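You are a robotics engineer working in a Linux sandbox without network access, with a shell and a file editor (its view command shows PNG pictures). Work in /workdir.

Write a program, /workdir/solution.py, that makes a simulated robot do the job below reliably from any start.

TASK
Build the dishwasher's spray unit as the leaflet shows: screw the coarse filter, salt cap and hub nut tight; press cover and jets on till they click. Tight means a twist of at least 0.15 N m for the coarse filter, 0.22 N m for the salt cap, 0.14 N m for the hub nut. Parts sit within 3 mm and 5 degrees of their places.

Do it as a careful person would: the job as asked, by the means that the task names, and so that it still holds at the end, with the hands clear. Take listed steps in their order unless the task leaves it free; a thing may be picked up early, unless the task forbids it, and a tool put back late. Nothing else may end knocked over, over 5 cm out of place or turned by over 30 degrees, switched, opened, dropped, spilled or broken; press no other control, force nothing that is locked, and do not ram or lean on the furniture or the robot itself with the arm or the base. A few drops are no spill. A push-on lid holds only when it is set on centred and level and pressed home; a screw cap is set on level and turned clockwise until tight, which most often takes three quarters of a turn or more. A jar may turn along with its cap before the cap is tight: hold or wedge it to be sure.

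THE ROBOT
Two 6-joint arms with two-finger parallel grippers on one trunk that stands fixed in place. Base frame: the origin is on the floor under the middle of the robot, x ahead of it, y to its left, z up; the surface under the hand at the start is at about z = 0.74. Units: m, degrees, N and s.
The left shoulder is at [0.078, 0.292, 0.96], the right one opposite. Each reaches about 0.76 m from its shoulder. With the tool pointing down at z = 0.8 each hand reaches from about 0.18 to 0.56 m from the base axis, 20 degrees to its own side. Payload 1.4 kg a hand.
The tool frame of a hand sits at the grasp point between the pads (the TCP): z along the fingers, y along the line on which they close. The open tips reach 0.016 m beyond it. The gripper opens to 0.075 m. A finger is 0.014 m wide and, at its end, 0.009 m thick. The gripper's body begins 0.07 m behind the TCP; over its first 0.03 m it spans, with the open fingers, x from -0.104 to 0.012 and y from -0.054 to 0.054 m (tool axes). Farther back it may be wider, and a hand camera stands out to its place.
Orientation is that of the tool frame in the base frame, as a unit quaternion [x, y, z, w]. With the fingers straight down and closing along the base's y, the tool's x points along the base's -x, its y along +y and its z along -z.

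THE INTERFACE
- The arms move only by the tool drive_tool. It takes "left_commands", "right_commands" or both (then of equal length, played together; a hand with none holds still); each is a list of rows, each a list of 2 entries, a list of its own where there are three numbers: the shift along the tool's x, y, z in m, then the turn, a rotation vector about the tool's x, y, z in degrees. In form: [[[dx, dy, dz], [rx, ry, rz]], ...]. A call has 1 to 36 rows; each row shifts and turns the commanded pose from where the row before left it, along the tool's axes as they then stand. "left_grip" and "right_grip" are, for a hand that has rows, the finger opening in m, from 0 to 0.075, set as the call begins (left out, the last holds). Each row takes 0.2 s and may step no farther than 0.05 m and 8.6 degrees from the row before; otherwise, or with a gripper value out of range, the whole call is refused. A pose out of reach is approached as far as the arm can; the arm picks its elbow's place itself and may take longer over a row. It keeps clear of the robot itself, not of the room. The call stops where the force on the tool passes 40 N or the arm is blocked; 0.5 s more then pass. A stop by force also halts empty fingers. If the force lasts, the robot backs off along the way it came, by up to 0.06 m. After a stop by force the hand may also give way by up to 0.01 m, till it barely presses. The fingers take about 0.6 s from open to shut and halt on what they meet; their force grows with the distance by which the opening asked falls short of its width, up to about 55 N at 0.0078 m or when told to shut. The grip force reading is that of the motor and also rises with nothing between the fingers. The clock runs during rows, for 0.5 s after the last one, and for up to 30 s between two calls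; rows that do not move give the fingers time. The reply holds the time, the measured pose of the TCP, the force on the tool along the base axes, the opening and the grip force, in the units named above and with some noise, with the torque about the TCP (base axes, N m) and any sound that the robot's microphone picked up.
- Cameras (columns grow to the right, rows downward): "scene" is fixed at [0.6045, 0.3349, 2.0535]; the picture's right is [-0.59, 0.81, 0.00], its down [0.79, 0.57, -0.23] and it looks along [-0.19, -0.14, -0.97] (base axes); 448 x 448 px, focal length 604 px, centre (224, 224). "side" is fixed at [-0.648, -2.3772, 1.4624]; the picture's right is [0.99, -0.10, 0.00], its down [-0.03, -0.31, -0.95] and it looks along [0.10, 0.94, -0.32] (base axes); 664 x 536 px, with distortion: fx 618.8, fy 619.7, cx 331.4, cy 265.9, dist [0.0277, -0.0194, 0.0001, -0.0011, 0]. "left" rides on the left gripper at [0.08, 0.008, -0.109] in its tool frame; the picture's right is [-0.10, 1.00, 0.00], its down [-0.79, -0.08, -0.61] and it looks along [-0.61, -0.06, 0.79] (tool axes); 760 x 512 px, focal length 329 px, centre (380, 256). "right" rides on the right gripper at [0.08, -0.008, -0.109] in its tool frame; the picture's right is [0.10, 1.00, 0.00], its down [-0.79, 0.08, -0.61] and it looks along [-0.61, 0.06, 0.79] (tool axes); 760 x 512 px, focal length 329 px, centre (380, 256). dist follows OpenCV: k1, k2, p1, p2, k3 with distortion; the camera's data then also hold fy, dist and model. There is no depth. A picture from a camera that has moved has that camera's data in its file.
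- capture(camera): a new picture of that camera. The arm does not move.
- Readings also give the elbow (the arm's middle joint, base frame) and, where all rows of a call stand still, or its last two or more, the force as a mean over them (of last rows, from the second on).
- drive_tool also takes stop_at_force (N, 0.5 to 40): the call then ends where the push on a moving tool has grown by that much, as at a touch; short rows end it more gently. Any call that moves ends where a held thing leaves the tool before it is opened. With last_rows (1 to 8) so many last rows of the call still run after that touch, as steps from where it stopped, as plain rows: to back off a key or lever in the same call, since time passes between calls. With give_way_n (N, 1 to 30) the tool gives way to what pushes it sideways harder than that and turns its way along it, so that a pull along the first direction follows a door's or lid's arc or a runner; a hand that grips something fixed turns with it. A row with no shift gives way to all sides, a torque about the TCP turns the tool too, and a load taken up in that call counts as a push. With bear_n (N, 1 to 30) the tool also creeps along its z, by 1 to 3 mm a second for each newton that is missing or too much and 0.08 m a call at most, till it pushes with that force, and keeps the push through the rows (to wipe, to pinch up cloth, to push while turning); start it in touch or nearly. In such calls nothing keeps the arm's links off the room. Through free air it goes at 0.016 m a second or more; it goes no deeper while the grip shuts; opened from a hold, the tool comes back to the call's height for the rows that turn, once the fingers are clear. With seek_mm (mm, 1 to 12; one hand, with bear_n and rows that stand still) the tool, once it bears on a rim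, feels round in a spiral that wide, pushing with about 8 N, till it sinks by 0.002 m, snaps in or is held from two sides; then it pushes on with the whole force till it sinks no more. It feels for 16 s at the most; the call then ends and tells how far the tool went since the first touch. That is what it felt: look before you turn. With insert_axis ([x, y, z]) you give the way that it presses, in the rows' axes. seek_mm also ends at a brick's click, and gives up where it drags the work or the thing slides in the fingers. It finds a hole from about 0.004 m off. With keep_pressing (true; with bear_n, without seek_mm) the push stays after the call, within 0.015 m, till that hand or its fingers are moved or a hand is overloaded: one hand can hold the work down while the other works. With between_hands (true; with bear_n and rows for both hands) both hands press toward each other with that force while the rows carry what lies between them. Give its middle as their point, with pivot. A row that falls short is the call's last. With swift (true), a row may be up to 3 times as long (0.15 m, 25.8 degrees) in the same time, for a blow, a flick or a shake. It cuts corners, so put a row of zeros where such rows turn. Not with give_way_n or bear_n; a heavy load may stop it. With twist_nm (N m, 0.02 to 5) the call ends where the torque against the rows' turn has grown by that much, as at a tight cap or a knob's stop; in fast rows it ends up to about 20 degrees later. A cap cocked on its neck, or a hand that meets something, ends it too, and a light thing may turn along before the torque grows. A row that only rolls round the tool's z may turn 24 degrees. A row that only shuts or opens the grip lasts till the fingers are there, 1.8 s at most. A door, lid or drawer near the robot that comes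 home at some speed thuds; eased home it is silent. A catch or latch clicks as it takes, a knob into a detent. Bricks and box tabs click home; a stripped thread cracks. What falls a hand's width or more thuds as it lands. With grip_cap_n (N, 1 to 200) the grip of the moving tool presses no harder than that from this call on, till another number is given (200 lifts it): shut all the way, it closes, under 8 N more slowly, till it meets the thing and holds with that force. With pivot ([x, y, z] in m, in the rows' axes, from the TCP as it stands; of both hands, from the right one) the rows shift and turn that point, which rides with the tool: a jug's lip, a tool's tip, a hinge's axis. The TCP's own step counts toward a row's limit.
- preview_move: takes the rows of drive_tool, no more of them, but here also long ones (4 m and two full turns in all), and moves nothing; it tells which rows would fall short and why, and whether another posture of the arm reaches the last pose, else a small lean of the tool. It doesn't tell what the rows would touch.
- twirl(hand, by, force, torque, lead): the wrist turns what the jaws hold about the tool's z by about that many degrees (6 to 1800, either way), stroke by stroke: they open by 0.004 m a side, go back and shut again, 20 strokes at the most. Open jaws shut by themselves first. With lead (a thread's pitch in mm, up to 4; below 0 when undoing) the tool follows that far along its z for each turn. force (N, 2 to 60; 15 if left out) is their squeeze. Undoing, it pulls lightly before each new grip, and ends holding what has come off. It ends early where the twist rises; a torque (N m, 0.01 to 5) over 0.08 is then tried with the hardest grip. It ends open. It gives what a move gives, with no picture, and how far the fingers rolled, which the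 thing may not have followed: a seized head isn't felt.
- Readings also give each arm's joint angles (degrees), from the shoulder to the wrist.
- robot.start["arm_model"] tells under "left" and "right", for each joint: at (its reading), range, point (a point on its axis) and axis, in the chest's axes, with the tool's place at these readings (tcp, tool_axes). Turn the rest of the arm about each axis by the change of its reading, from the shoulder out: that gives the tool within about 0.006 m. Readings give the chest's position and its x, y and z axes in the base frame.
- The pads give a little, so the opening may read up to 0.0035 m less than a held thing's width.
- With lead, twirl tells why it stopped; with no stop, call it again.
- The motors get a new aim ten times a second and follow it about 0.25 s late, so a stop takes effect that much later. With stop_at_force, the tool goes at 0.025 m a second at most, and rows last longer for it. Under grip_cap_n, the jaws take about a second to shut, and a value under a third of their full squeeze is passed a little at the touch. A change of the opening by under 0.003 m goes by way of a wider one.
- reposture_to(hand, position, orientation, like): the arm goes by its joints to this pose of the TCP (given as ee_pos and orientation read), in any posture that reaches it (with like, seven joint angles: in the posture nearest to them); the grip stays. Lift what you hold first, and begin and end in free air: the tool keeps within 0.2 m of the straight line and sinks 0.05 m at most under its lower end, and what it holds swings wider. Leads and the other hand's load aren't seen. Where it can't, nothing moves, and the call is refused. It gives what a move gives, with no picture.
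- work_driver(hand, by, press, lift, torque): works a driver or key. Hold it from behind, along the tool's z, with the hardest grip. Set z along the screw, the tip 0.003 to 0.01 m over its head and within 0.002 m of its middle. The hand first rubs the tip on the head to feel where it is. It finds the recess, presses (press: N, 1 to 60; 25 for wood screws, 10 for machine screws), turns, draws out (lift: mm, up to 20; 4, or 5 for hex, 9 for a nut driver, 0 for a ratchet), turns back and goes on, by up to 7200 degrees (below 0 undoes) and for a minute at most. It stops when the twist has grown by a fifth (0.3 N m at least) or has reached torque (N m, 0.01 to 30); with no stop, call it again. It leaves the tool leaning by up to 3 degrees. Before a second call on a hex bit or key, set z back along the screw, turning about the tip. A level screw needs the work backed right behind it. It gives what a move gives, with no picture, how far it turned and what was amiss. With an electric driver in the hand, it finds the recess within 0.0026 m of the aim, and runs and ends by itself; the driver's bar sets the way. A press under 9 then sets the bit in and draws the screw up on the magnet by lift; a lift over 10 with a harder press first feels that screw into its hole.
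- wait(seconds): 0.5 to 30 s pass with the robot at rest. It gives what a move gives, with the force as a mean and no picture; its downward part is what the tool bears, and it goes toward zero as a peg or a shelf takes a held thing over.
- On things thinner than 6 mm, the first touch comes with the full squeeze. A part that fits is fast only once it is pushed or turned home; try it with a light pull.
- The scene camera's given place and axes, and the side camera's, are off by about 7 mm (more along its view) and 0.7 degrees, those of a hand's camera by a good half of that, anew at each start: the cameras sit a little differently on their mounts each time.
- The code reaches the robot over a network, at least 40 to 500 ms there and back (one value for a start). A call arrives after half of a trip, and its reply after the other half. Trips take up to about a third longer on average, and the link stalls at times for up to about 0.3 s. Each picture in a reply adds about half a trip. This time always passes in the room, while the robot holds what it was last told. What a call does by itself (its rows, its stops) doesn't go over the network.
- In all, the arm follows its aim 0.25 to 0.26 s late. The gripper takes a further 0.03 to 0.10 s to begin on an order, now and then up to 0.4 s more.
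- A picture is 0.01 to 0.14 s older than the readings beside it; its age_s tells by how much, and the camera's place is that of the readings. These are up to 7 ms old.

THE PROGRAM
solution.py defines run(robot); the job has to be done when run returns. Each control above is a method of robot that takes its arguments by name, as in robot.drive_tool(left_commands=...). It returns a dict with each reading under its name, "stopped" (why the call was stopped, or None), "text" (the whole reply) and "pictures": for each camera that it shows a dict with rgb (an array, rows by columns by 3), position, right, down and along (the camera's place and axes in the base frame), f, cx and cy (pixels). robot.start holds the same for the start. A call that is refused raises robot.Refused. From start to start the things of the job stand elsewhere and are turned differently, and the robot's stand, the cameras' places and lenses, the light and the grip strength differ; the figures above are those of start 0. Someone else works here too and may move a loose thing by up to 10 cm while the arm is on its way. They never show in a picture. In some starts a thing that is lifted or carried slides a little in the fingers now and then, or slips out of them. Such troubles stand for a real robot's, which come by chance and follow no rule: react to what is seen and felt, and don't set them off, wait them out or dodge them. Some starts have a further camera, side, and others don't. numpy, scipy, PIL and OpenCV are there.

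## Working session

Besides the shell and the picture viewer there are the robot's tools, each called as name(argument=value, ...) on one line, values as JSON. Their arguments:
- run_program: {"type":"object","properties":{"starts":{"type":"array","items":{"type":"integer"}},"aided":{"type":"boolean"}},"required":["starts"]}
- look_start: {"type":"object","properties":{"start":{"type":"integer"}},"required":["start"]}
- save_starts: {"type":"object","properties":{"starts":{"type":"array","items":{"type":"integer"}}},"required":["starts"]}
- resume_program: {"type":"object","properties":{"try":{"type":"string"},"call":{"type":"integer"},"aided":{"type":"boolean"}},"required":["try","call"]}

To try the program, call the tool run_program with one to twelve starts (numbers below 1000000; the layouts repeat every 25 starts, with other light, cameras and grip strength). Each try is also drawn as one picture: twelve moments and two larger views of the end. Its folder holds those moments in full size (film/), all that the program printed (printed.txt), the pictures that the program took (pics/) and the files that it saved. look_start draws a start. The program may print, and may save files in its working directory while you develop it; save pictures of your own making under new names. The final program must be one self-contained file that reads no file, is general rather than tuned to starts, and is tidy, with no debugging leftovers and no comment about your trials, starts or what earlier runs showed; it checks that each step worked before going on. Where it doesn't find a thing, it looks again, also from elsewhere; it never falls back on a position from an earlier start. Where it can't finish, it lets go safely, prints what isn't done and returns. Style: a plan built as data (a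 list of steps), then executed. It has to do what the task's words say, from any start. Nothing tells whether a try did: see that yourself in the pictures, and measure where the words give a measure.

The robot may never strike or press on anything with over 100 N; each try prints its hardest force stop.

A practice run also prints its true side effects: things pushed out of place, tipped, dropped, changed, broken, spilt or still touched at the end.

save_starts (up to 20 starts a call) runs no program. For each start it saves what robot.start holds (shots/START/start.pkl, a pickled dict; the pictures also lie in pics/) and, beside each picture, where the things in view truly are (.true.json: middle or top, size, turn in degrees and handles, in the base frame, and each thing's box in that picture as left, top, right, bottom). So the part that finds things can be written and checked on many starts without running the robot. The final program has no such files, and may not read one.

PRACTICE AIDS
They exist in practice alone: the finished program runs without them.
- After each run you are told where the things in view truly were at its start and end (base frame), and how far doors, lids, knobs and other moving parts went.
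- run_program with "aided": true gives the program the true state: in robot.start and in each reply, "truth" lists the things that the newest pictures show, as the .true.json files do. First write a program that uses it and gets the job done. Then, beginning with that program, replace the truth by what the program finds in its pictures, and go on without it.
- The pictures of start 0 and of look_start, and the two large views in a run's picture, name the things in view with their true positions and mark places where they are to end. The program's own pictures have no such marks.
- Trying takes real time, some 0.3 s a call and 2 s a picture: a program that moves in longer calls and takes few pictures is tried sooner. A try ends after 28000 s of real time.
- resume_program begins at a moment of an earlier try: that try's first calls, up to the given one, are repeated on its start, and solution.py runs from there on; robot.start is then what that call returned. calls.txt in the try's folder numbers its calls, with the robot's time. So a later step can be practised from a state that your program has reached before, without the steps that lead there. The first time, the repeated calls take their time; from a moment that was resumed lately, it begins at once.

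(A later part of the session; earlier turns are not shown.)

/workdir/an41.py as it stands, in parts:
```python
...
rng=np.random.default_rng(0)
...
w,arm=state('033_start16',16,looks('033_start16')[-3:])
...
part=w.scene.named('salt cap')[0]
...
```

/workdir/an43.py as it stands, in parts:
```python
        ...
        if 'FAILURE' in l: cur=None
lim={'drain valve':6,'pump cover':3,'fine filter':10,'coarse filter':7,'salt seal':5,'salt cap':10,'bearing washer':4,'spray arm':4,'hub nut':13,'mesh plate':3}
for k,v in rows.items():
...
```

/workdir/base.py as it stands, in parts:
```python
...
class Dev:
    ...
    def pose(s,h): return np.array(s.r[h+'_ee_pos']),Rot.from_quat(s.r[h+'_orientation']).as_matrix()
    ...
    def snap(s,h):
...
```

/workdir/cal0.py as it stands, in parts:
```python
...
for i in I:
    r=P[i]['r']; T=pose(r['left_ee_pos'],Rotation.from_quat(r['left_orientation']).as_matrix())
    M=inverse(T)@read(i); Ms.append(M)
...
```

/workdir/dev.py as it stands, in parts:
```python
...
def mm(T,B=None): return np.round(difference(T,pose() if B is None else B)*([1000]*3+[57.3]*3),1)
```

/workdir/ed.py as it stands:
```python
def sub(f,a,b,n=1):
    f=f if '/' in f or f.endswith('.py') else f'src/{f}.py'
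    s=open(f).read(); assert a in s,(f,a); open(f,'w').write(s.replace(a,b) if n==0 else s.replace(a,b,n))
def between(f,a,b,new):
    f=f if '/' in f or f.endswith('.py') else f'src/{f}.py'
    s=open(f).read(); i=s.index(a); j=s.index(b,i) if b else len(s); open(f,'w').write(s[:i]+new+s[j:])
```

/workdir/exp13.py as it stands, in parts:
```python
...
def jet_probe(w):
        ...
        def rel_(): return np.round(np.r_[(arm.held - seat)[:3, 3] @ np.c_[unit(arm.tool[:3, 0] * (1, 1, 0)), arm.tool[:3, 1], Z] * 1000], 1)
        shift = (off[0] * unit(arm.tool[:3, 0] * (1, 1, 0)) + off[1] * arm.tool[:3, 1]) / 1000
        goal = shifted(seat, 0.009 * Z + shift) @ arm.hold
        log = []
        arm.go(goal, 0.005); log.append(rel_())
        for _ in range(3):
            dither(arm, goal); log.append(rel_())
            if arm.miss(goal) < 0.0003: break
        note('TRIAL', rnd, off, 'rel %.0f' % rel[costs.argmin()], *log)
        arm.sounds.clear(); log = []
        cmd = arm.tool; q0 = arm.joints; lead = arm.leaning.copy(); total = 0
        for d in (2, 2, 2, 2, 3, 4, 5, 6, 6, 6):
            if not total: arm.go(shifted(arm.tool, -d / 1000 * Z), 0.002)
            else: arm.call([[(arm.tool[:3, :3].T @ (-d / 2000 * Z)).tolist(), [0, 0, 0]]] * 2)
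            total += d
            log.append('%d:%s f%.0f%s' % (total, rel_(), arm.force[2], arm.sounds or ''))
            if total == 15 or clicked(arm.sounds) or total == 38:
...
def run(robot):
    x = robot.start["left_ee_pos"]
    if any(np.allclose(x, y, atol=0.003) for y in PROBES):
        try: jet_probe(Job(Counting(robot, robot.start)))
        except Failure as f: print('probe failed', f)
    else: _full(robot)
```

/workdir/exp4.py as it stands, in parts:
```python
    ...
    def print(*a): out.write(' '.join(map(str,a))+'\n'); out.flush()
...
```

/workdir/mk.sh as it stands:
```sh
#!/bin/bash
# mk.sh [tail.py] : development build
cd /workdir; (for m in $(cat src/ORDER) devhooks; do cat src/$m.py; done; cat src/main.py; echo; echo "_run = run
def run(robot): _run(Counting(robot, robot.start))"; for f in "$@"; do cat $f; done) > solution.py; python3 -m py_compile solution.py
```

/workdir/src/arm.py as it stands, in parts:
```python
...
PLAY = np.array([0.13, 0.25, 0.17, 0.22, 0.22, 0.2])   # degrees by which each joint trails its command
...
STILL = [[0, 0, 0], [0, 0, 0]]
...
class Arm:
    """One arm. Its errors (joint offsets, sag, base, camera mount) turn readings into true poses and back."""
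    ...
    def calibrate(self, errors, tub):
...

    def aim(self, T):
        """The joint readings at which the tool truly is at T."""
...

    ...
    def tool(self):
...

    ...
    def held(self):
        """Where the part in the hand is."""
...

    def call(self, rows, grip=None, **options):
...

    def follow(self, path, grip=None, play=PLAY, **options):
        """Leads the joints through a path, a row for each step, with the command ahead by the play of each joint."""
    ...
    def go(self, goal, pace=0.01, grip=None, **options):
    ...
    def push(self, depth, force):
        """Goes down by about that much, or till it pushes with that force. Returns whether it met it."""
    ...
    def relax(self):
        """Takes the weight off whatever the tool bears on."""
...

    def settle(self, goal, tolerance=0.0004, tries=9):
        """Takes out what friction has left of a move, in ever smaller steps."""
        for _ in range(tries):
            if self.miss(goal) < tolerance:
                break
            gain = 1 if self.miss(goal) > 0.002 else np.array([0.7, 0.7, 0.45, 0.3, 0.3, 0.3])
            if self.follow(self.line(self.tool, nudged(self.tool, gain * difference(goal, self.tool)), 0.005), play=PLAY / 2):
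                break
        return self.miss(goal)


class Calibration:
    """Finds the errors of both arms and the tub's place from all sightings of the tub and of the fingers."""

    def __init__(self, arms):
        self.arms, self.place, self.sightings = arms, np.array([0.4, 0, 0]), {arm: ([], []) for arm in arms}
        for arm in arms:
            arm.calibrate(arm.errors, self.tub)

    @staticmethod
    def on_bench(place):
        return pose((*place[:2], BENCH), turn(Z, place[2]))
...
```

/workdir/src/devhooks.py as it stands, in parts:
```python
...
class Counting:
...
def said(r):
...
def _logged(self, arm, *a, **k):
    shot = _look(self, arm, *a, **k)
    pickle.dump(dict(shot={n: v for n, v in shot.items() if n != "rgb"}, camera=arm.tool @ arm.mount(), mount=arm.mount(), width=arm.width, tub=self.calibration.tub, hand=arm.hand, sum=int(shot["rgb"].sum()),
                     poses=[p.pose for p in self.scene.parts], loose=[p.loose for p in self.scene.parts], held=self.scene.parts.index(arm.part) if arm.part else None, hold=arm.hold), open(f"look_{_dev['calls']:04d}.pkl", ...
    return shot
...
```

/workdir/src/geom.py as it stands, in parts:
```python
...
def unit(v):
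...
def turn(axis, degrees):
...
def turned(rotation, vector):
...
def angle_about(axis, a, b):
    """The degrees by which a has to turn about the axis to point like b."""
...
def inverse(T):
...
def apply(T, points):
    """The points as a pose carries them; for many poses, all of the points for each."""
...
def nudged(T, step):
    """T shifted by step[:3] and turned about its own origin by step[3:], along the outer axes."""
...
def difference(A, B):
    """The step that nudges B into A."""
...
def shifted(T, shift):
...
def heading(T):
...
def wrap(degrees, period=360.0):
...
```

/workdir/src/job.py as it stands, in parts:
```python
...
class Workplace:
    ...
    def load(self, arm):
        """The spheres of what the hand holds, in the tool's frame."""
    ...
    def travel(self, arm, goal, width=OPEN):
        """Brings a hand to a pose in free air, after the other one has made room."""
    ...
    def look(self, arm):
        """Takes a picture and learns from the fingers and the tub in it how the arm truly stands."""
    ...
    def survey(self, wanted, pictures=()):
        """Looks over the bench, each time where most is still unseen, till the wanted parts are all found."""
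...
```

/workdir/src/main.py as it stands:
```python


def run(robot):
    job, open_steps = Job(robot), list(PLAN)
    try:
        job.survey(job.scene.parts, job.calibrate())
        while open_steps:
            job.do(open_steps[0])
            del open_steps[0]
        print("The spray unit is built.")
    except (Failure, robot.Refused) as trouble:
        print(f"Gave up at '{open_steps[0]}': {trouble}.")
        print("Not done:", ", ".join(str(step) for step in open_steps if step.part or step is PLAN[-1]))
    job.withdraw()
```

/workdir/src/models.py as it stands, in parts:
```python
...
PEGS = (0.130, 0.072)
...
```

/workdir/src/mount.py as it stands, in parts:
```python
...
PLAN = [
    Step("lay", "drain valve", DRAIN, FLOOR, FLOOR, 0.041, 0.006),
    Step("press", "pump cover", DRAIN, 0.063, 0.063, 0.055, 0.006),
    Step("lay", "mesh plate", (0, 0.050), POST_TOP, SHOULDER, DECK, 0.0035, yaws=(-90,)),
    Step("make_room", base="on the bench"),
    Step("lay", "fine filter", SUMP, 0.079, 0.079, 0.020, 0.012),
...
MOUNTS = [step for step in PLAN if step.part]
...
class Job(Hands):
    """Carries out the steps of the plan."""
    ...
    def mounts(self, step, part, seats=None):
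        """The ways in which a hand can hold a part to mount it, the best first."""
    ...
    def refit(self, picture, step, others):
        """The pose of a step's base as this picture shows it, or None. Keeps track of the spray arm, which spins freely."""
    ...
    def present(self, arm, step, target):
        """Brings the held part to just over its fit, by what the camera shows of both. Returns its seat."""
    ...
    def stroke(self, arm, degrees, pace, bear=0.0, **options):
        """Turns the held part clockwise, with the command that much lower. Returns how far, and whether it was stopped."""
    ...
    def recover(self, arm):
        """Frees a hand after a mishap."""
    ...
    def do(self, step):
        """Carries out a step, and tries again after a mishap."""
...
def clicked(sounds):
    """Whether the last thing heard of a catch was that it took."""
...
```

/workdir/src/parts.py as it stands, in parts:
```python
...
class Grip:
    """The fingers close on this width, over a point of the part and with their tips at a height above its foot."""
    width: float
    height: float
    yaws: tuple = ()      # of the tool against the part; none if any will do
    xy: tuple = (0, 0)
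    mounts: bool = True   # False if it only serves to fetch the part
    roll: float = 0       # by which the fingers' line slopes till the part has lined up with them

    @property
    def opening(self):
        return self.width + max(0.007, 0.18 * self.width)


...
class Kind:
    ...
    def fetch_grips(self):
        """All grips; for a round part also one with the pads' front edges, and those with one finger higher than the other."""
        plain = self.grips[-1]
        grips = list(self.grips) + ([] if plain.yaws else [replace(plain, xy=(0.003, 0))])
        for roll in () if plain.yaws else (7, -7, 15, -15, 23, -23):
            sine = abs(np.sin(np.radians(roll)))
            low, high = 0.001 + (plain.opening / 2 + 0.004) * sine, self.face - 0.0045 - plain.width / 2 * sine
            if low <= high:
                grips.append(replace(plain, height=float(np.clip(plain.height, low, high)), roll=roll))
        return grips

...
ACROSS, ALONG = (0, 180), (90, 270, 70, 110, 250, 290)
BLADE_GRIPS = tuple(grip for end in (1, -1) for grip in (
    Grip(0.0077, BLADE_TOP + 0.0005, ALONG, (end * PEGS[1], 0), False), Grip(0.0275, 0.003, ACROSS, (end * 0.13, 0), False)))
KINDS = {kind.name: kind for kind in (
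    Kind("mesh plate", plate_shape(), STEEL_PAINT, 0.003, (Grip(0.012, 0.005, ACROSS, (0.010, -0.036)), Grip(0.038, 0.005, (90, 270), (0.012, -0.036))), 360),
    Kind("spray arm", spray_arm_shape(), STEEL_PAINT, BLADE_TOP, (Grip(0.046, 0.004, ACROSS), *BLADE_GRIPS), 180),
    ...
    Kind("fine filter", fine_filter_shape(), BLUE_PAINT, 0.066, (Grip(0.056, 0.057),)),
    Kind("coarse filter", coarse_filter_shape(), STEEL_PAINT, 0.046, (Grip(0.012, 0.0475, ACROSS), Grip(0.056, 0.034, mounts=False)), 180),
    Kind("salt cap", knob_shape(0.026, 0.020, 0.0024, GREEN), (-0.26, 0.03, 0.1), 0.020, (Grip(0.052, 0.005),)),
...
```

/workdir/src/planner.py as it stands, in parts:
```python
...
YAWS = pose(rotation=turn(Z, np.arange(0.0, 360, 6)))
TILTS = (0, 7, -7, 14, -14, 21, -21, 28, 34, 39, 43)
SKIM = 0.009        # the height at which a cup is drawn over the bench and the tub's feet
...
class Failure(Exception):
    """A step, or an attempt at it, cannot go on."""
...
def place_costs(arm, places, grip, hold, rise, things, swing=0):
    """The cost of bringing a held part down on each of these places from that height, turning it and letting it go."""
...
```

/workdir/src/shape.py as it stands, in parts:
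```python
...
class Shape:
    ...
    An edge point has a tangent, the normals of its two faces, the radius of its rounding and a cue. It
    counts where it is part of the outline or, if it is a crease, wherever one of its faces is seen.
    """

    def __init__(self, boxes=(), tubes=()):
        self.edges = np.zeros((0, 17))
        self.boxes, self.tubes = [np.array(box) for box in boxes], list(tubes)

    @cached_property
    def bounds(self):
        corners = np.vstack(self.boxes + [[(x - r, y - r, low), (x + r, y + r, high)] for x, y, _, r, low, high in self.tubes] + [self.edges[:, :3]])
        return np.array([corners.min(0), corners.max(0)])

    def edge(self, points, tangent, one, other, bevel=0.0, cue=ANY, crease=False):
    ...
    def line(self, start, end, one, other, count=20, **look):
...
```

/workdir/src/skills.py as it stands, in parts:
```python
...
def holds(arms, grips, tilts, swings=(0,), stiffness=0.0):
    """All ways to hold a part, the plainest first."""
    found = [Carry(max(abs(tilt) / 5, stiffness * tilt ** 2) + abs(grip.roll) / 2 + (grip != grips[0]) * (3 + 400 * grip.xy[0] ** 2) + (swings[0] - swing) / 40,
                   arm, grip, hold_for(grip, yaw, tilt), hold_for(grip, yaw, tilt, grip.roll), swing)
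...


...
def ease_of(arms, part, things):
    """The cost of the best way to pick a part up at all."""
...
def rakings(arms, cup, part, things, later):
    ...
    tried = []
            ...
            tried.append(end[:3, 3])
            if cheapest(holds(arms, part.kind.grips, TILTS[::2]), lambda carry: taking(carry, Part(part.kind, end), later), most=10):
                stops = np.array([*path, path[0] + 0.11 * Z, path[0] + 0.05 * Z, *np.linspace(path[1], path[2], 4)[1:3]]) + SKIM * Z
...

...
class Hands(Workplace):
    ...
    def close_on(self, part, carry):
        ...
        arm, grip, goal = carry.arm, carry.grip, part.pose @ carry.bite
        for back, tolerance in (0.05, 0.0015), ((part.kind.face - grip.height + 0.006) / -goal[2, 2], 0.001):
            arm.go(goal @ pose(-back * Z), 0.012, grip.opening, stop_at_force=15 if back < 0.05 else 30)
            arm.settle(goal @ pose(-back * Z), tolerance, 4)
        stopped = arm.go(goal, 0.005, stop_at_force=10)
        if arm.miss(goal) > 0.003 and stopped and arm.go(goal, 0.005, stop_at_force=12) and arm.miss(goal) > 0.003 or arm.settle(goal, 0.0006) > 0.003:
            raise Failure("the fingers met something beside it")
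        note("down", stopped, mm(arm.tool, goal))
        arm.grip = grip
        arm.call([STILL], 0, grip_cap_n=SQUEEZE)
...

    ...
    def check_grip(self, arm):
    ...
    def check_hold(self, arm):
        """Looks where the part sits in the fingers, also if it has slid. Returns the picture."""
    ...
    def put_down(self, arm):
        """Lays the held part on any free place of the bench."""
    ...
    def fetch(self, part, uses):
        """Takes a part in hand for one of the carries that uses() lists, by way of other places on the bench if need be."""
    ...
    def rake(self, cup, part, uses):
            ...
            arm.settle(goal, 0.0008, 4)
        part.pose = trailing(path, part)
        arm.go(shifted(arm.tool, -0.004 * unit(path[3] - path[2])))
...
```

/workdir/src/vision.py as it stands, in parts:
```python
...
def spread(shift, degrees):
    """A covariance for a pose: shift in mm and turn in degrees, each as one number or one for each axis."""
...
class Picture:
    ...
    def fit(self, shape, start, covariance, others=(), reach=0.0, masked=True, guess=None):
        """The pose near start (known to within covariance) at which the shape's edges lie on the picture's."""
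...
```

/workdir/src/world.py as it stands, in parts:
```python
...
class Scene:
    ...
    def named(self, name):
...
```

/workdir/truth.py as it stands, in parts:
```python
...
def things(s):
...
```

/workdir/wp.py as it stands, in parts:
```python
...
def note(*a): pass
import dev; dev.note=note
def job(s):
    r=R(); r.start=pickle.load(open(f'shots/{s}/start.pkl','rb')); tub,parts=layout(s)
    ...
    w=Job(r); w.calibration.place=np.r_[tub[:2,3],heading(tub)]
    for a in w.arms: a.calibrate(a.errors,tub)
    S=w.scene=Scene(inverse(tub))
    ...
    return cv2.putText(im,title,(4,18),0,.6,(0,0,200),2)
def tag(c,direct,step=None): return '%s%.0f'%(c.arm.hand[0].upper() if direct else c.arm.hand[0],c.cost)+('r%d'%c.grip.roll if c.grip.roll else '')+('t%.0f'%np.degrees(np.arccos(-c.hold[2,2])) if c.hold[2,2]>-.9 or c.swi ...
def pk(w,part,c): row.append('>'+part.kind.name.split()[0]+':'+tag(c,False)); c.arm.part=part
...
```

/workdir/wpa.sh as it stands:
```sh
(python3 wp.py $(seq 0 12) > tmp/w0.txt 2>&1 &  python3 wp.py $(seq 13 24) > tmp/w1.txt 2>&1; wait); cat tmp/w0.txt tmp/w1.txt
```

```bash
cd /workdir; python3 - <<'E'
from ed import *
sub('parts','''    roll: float = 0       # by which the fingers' line slopes till the part has lined up with them
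''','''    risk: float = 0       # its cost against the plainest grip
    roll: float = 0       # by which the fingers' line slopes till the part has lined up with them
''')
between('parts','        """All grips; for a round part also one','    @cached_property\n    def spheres','''        """All grips; for a round part also those off its middle, those at its top, and those with one finger higher than the other."""
        plain, grips = self.grips[-1], list(self.grips)
        if plain.yaws:
            return grips
        heights = [plain.height] + [self.face - 0.007] * bool(self.face > plain.height + 0.011)
        for height, (aside, risk) in product(heights, ((0, 0), (0.003, 3), (-0.003, 5), (-0.005 - self.radius / 5, 14))):
            if aside or height > plain.height:
                grips.append(replace(plain, height=height, xy=(aside, 0), risk=plain.risk + risk + 5 * (height > plain.height)))
        for roll in 7, -7, 15, -15, 23, -23:
            sine = abs(np.sin(np.radians(roll)))
            low, high = 0.001 + (plain.opening / 2 + 0.004) * sine, self.face - 0.0045 - plain.width / 2 * sine
            if low <= high:
                grips.append(replace(plain, height=float(np.clip(plain.height, low, high)), roll=roll, risk=3 + abs(roll) / 2))
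        return grips

''')
sub('parts','(end * PEGS[1], 0), False), Grip(0.0275, 0.003, ACROSS, (end * 0.13, 0), False)))','(end * PEGS[1], 0), False, 5), Grip(0.0275, 0.003, ACROSS, (end * 0.13, 0), False, 10)))')
sub('parts','Grip(0.038, 0.005, (90, 270), (0.012, -0.036))','Grip(0.038, 0.005, (90, 270), (0.012, -0.036), risk=3)')
sub('parts','Grip(0.056, 0.034, mounts=False)','Grip(0.056, 0.034, mounts=False, risk=3)')
sub('planner','TILTS = (0, 7, -7, 14, -14, 21, -21, 28, 34, 39, 43)','TILTS = (0, 7, -7, 11, 14, -14, 18, 21, -21, 25, 29, 34, 39, 43)')
sub('skills',' + abs(grip.roll) / 2 + (grip != grips[0]) * (3 + 400 * grip.xy[0] ** 2) + ',' + grip.risk + ')
sub('skills','holds(arms, part.kind.grips, TILTS[::2])','holds(arms, part.kind.grips, (0, -7, 14, -14, 21, 34))')
between('arm','    def settle(','\n\nclass Calibration','''    def settle(self, goal, tolerance=0.0004, tries=9):
        """Takes out what friction has left of a move, in ever smaller steps. Gives up where something is in the way."""
        for _ in range(tries):
            miss = self.miss(goal)
            if miss < tolerance:
                break
            gain = 1 if miss > 0.002 else np.array([0.7, 0.7, 0.45, 0.3, 0.3, 0.3])
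            stopped = self.follow(self.line(self.tool, nudged(self.tool, gain * difference(goal, self.tool)), 0.005), play=PLAY / 2)
            if stopped or self.miss(goal) > max(0.003, 0.8 * miss):
                break
        return self.miss(goal)

    def approach(self, goal, pace, force, tolerance, grip=None):
        """Goes to a pose among things. Returns whether it got there; friction alone may stop it once."""
        for more in 0, 3:
            if not self.go(goal, pace, grip, stop_at_force=force + more) or self.miss(goal) < 0.003:
                return self.settle(goal, tolerance, 9 if tolerance < 0.001 else 4) < 0.003
        return False
''')
between('skills','        for back, tolerance in (0.05, 0.0015)','        arm.grip = grip','''        above = (part.kind.face - grip.height + 0.006) / -goal[2, 2]
        for back, pace, force, tolerance in (0.05, 0.012, 20, 0.0015), (above, 0.012, 15, 0.001), (0, 0.005, 10, 0.0006):
            if not arm.approach(goal @ pose(-back * Z), pace, force, tolerance, grip.opening) and back < 0.05:
                note("blocked", back, mm(arm.tool, goal), mm(arm.tool), arm.force)
                raise Failure("the fingers met something beside it")
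        note("down", mm(arm.tool, goal))
''')
between('skills','            stopped = arm.go(goal, 0.005, stop_at_force=10)\n            note("rake"','        part.pose = trailing','''            there = arm.approach(goal, 0.005, 10, 0.001)
            note("rake", there, np.round(point * 1000), mm(arm.tool, goal), arm.force)
            self.check_grip(arm)
            if not there:
                raise Failure("the cup is held up")
''')
sub('devhooks','hand=arm.hand, sum=','hand=arm.hand, errors=[a.errors for a in self.arms], placed=[(MOUNTS.index(s), self.scene.parts.index(p)) for s, p in self.placed.items() if p in self.scene.parts], sum=')
sub('an32.py',"for a in w.arms: a.calibrate(a.errors,tub)","for a,e in zip(w.arms,d.get('errors',[a.errors for a in w.arms])): a.calibrate(e,tub)\n        w.placed={MOUNTS[i]:w.scene.parts[j] for i,j in d.get('placed',())}")
sub('wp.py',"    for a in w.arms: a.calibrate(a.errors,tub)","    rng=np.random.default_rng(s*100+SEED)\n    for a in w.arms: a.calibrate(rng.normal(size=len(Arm.DOUBT))*Arm.DOUBT*(SEED>0),tub)")
sub('wp.py',"def job(s):","SEED=int(os.environ.get('SEED',0))\ndef job(s):")
sub('wp.py',"('a' if c.grip.xy==(0.003,0) else '')","('a%d'%(c.grip.xy[0]*1000) if c.grip.xy[0] and not c.grip.yaws else '')+('h' if c.grip.risk in(5,8,10,19,11,13,22) and not c.grip.yaws and c.grip.height>.008 else '')")
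E
python3 an41.py; (for S in 1 2 3 4; do SEED=$S bash wpa.sh > tmp/seed$S.txt; done) > /dev/null 2>&1 &
```

```text
0 12.8 12.8 [('l13h', 14, 168), ('l27a3h', 18, 168), ('l28a-10', 11, 168)] 8 15.822091583925353
1 7.4 7.4 [('l7', 11, 168), ('l11h', 14, 168), ('l26a3h', 18, 168), ('l28r-7', 7, -174)] 8 10.421369810732905
2 27.4 27.4 [('l27a3h', 18, 168), ('l30a-10h', 14, 168)] 4 30.599602655131488
3 12.3 12.3 [('l12h', 14, 168), ('l25a-10h', 11, 168), ('l26a3h', 18, 168)] 8 15.328119498024613
4 27.1 27.1 [('l27a3h', 18, 168), ('l29a-10h', 14, 168)] 4 30.218488343623083
5 19.5 19.5 [('l19a-3h', 14, 168), ('l27a3h', 18, 168)] 5 22.58328891368612
6 6.3 6.3 [('l6', 11, 168), ('l11h', 14, 168), ('l13r-7', 7, 180), ('l26a3h', 18, 168)] 8 9.024349495574588
7 12.1 12.1 [('l12h', 14, 168), ('l26a-10h', 11, 168), ('l26a3h', 18, 168)] 8 15.137453940778974
```

```bash
cd /workdir; python3 - <<'E'
from ed import *
between('mount','    def present(','    def stroke(','''    def present(self, arm, step, spot):
        """Brings the held part to just over a spot of its base, by what the camera shows of both. Returns its seat."""
        for _ in range(3):
            over = shifted(self.base(step)[1] @ spot, (step.clear - step.seat + 0.012) * Z)
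            self.travel(arm, over @ arm.hold)
            picture = self.check_hold(arm)
            base = self.refit(picture, step, self.scene.things() + [(arm.part.kind.shape, arm.held)])
            if base is not None and np.linalg.norm((base @ spot - arm.held)[:2, 3]) < 0.012:
                break
        else:
            raise Failure("its place is not to be seen")
        snap("over", picture, [(arm.part.kind.shape, arm.held), (self.base(step)[0], base)], 1, (130, 30, 630, 380))
        seat = base @ spot
        for height, tolerance in (step.clear, 0.002), (step.entry, 0.0004):
            arm.approach(shifted(seat, (height - step.seat + 0.0025) * Z) @ arm.hold, 0.005, 8, tolerance)
        note("presented", mm(arm.held, seat))
        return seat

    def feel(self, arm, goal):
        """Bears lightly toward a pose a little way down, and circles till the hand sinks to it. Returns whether it has."""
        arm.go(goal, 0.003)
        for radius in 0.001, 0.0015, 0.002, 0.003, None:
            short = arm.tool[2, 3] - goal[2, 3]
            note("felt", radius, mm(arm.tool, goal), arm.force)
            if short < 0.0025 or not radius:
                return short < 0.0025
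            circle = turned(turn(Z, np.arange(0, 721, 45.0)), radius * X)
            arm.follow(arm.aim(shifted(goal, np.vstack([circle, 0 * X]) + short * Z)))

    def lower(self, arm, step, seat):
        """Lowers the held part into its fit. Returns whether it went in."""
        def gap():
            return arm.held[2, 3] - seat[2, 3]
        depth = step.entry - step.seat
        if depth > step.slack + 0.005 and not self.feel(arm, shifted(seat, (depth - 0.006) * Z) @ arm.hold):
            return False
        for force in 8, 12, 12, 12:
            before = gap()
            arm.push(max(before, 0), force)
            note("lowered", force, said(arm.reply), mm(arm.held, seat), arm.force)
            self.check_grip(arm)
            if gap() < (0.002 if step.action == "lay" else step.slack) or before - gap() < 0.001 and gap() < step.slack:
                return True
            if before - gap() < 0.001 and not self.feel(arm, shifted(seat, (gap() - 0.006) * Z) @ arm.hold):
                break
        return gap() < step.slack

    def press(self, arm):
        """Presses the held part on till it clicks."""
        for force in 15, 20, 25, 30:
            if not clicked(arm.sounds):
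                arm.push(0.004, force)
                note("pressed", force, said(arm.reply), arm.force)
        return clicked(arm.sounds)

''')
between('mount','        seat = self.present(carry.arm, step, carry.target)','        self.placed[step], part.pose =','''        arm, spot = carry.arm, inverse(self.base(step)[1]) @ shifted(carry.target, -0.003 * Z)
        for _ in range(4):
            seat = self.present(arm, step, spot)
            arm.sounds.clear()
            if self.lower(arm, step, seat) and (step.action != "press" or self.press(arm)):
                break
            arm.go(shifted(arm.tool, (step.clear - arm.held[2, 3] + self.base(step)[1][2, 3] + 0.016) * Z), 0.005)
        else:
            raise Failure("it does not go home")
''')
E
cat > exp14.py <<'E'

def rel_of(arm, seat): return np.round((arm.held - seat)[:3, 3] @ np.c_[unit(arm.tool[:3, 0] * (1, 1, 0)), arm.tool[:3, 1], Z] * 1000, 1)

def lay_probe(w):
    w.survey(w.scene.parts, w.calibrate())
    for name in "drain valve", "salt seal":
        step = next(s for s in PLAN if s.part == name); part = w.scene.named(name)[0]
        for s in PLAN[:PLAN.index(step)]:
            if s.part: w.placed.setdefault(s, object())
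        for tries in range(4):
            try: carry = w.fetch(part, lambda: w.mounts(step, part)); break
            except Failure as f:
                note("FAILURE", f)
                for a in w.arms: w.recover(a)
                w.survey([part])
        arm = carry.arm; spot = shifted(carry.target, -0.003 * Z)
        for k in range(14):
            seat = w.present(arm, step, spot)
            ok = w.lower(arm, step, seat)
            note("RESULT", name, ok, rel_of(arm, seat))
            arm.go(shifted(arm.tool, (step.clear - arm.held[2, 3] + 0.016) * Z), 0.005)
        w.put_down(arm)

def jet_probe(w):
    w.survey(w.scene.parts, w.calibrate())
    for s in PLAN[:8]:
        if s.part: w.placed[s] = object()
    for step in PLAN[8:12]: w.do(step)
    spray = w.scene.named('spray arm')[0]
    st = PLAN[12]
    part = min(w.scene.named(st.part), key=lambda p: ease_of(w.arms, p, w.scene.things(p)))
    for tries in range(4):
        try: carry = w.fetch(part, lambda: w.mounts(st, part)); break
        except Failure as f:
            note("FAILURE", f)
            for a in w.arms: w.recover(a)
            w.survey([part])
    arm = carry.arm
    def see(base, seat, name=None):
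        pic = w.picture(arm, w.look(arm)); others = [(arm.part.kind.shape, arm.held)] + w.scene.things(spray)[:1]
        fits = [pic.fit(spray.kind.shape, base @ pose(rotation=turn(Z, float(a))), spread(0.7, (2, 2, 2)), others, reach=8) for a in (0, -3, 3, -6, 6)]
        sp = max(fits, key=lambda f: f.count)
        peg = apply(sp.pose, (*st.xy, st.seat)); axes = np.c_[unit(arm.tool[:3, 0] * (1, 1, 0)), arm.tool[:3, 1], Z] * 1000
        if name: snap(name, pic, [(arm.part.kind.shape, arm.held), (spray.kind.shape, sp.pose)], 2, (280, 130, 480, 280))
        return '<%.2f yaw %.1f peg%s jet%s>' % (sp.share, wrap(heading(sp.pose) - heading(base)), np.round((peg - seat[:3, 3]) @ axes, 1), rel_of(arm, seat))
    for k in range(24):
        variant = k % 4
        base = w.base(st)[1]
        seats = shifted(w.seats(st), .003 * Z)
        costs = place_costs(arm, seats, arm.grip, arm.hold, .017, w.scene.things())
        rel = np.array([angle_about(Z, base[:3, 0], s[:3, 0]) for s in seats])
        costs += np.abs(wrap(np.abs(wrap(rel, 180)) - (90, 45)[k // 4 % 2])) / 5
        spot = inverse(base) @ shifted(seats[costs.argmin()], -0.003 * Z)
        for _ in range(3):
            w.travel(arm, shifted(w.base(st)[1] @ spot, 0.02 * Z) @ arm.hold)
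            picture = w.check_hold(arm)
            base = w.refit(picture, st, w.scene.things() + [(arm.part.kind.shape, arm.held)])
            if base is not None and np.linalg.norm((base @ spot - arm.held)[:2, 3]) < 0.005: break
        if base is None: note('nobase'); continue
        seat = base @ spot
        def at(h): return shifted(seat, (5 + h) / 1000 * Z) @ arm.hold
        arm.approach(at(9), 0.005, 8, 0.0004); arm.sounds.clear()
        log = [see(base, seat)]
        if variant == 0:
            for h in 5, 3, 1, -1, -3, -5:
                arm.go(shifted(arm.tool, (at(h)[2, 3] - arm.tool[2, 3]) * Z), 0.002); log.append(see(base, seat, 'step'))
        if variant == 2: arm.follow(arm.aim(np.array([at(3), at(-4), at(-10)]))); log.append(rel_of(arm, seat))
        if variant == 3:
            arm.go(at(-4), 0.002); log.append(see(base, seat, 'slow'))
            arm.call([STILL] * 3, bear_n=15, seek_mm=4, insert_axis=(-arm.tool[2, :3]).tolist()); log.append(rel_of(arm, seat))
        elif not clicked(arm.sounds):
            arm.push(max(0, arm.held[2, 3] - seat[2, 3]) + 0.006, 15); log.append(rel_of(arm, seat))
        first = clicked(arm.sounds)
        if not first:
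            log.append(see(base, seat, 'miss'))
            arm.push(0.004, 22); second = clicked(arm.sounds); log.append('P22 %s %s' % (second, rel_of(arm, seat)))
            if not second:
                arm.call([STILL] * 3, bear_n=18, seek_mm=5, insert_axis=(-arm.tool[2, :3]).tolist()); log.append('seek %s %s' % (clicked(arm.sounds), rel_of(arm, seat)))
        arm.relax()
        note('TRIAL', variant, 'rel %.0f' % rel[costs.argmin()], 'FIRST' if first else 'LATER' if clicked(arm.sounds) else 'MISS', *log)
        for _ in range(8):
            arm.call([[(arm.tool[:3, :3].T @ (8 / 3000 * Z)).tolist(), [0, 0, 0]]] * 3)
            if rel_of(arm, seat)[2] > 14: break
        arm.leaning = np.sign(arm.aim(shifted(arm.tool, .01 * Z)) - arm.aim(arm.tool))
        if not arm.gripping or rel_of(arm, seat)[2] < 8: note('lost'); return

_full = run
def run(robot):
    x = robot.start["left_ee_pos"]
    for probe, places in (jet_probe, JETS), (lay_probe, LAYS):
        if any(np.allclose(x, y, atol=0.001) for y in places):
            try: return probe(Job(Counting(robot, robot.start)))
            except Failure as f: return print('probe failed', f)
    _full(robot)
E
cat > pos.py <<'E'
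import pickle,sys
print(sys.argv[1],'=',[list(pickle.load(open(f'shots/{s}/start.pkl','rb'))['left_ee_pos']) for s in sys.argv[2:]])
E
python3 pos.py JETS 2 21 24 13 7 15 > tmp/t.py; python3 pos.py LAYS 0 18 9 11 >> tmp/t.py; cat tmp/t.py; ./mk.sh exp14.py tmp/t.py; sleep 420; cat tmp/seed*.txt | grep FAIL; wc -l tmp/seed*.txt
```

```text
JETS = [[0.3049, 0.1357, 1.0162], [0.2675, 0.452, 1.0149], [0.279, 0.4362, 1.0156], [0.2551, 0.0974, 1.016], [0.2641, 0.0727, 1.0161], [0.271, 0.0396, 1.0159]]
LAYS = [[0.2788, 0.1839, 1.0158], [0.2628, 0.0755, 1.0158], [0.2659, 0.0654, 1.0161], [0.2661, 0.0599, 1.0165]]
3 31s >pump:r11 [ >orange:r8 ] >fine:r13t43 >fine:l12t39 >coarse:l20h FAIL salt cap[  30. -300.] >bearing:r15 >spray:l18t39P >hub:r9 hub:L6t10 >orange:r7
5 24s >pump:l21r-15 [ ] >fine:r10t29 coarse:L7t10 salt:R6t10s150 >hub:r7 FAIL orange jet[-83.  47.]
  25 tmp/seed1.txt
   0 tmp/seed2.txt
  25 total
```

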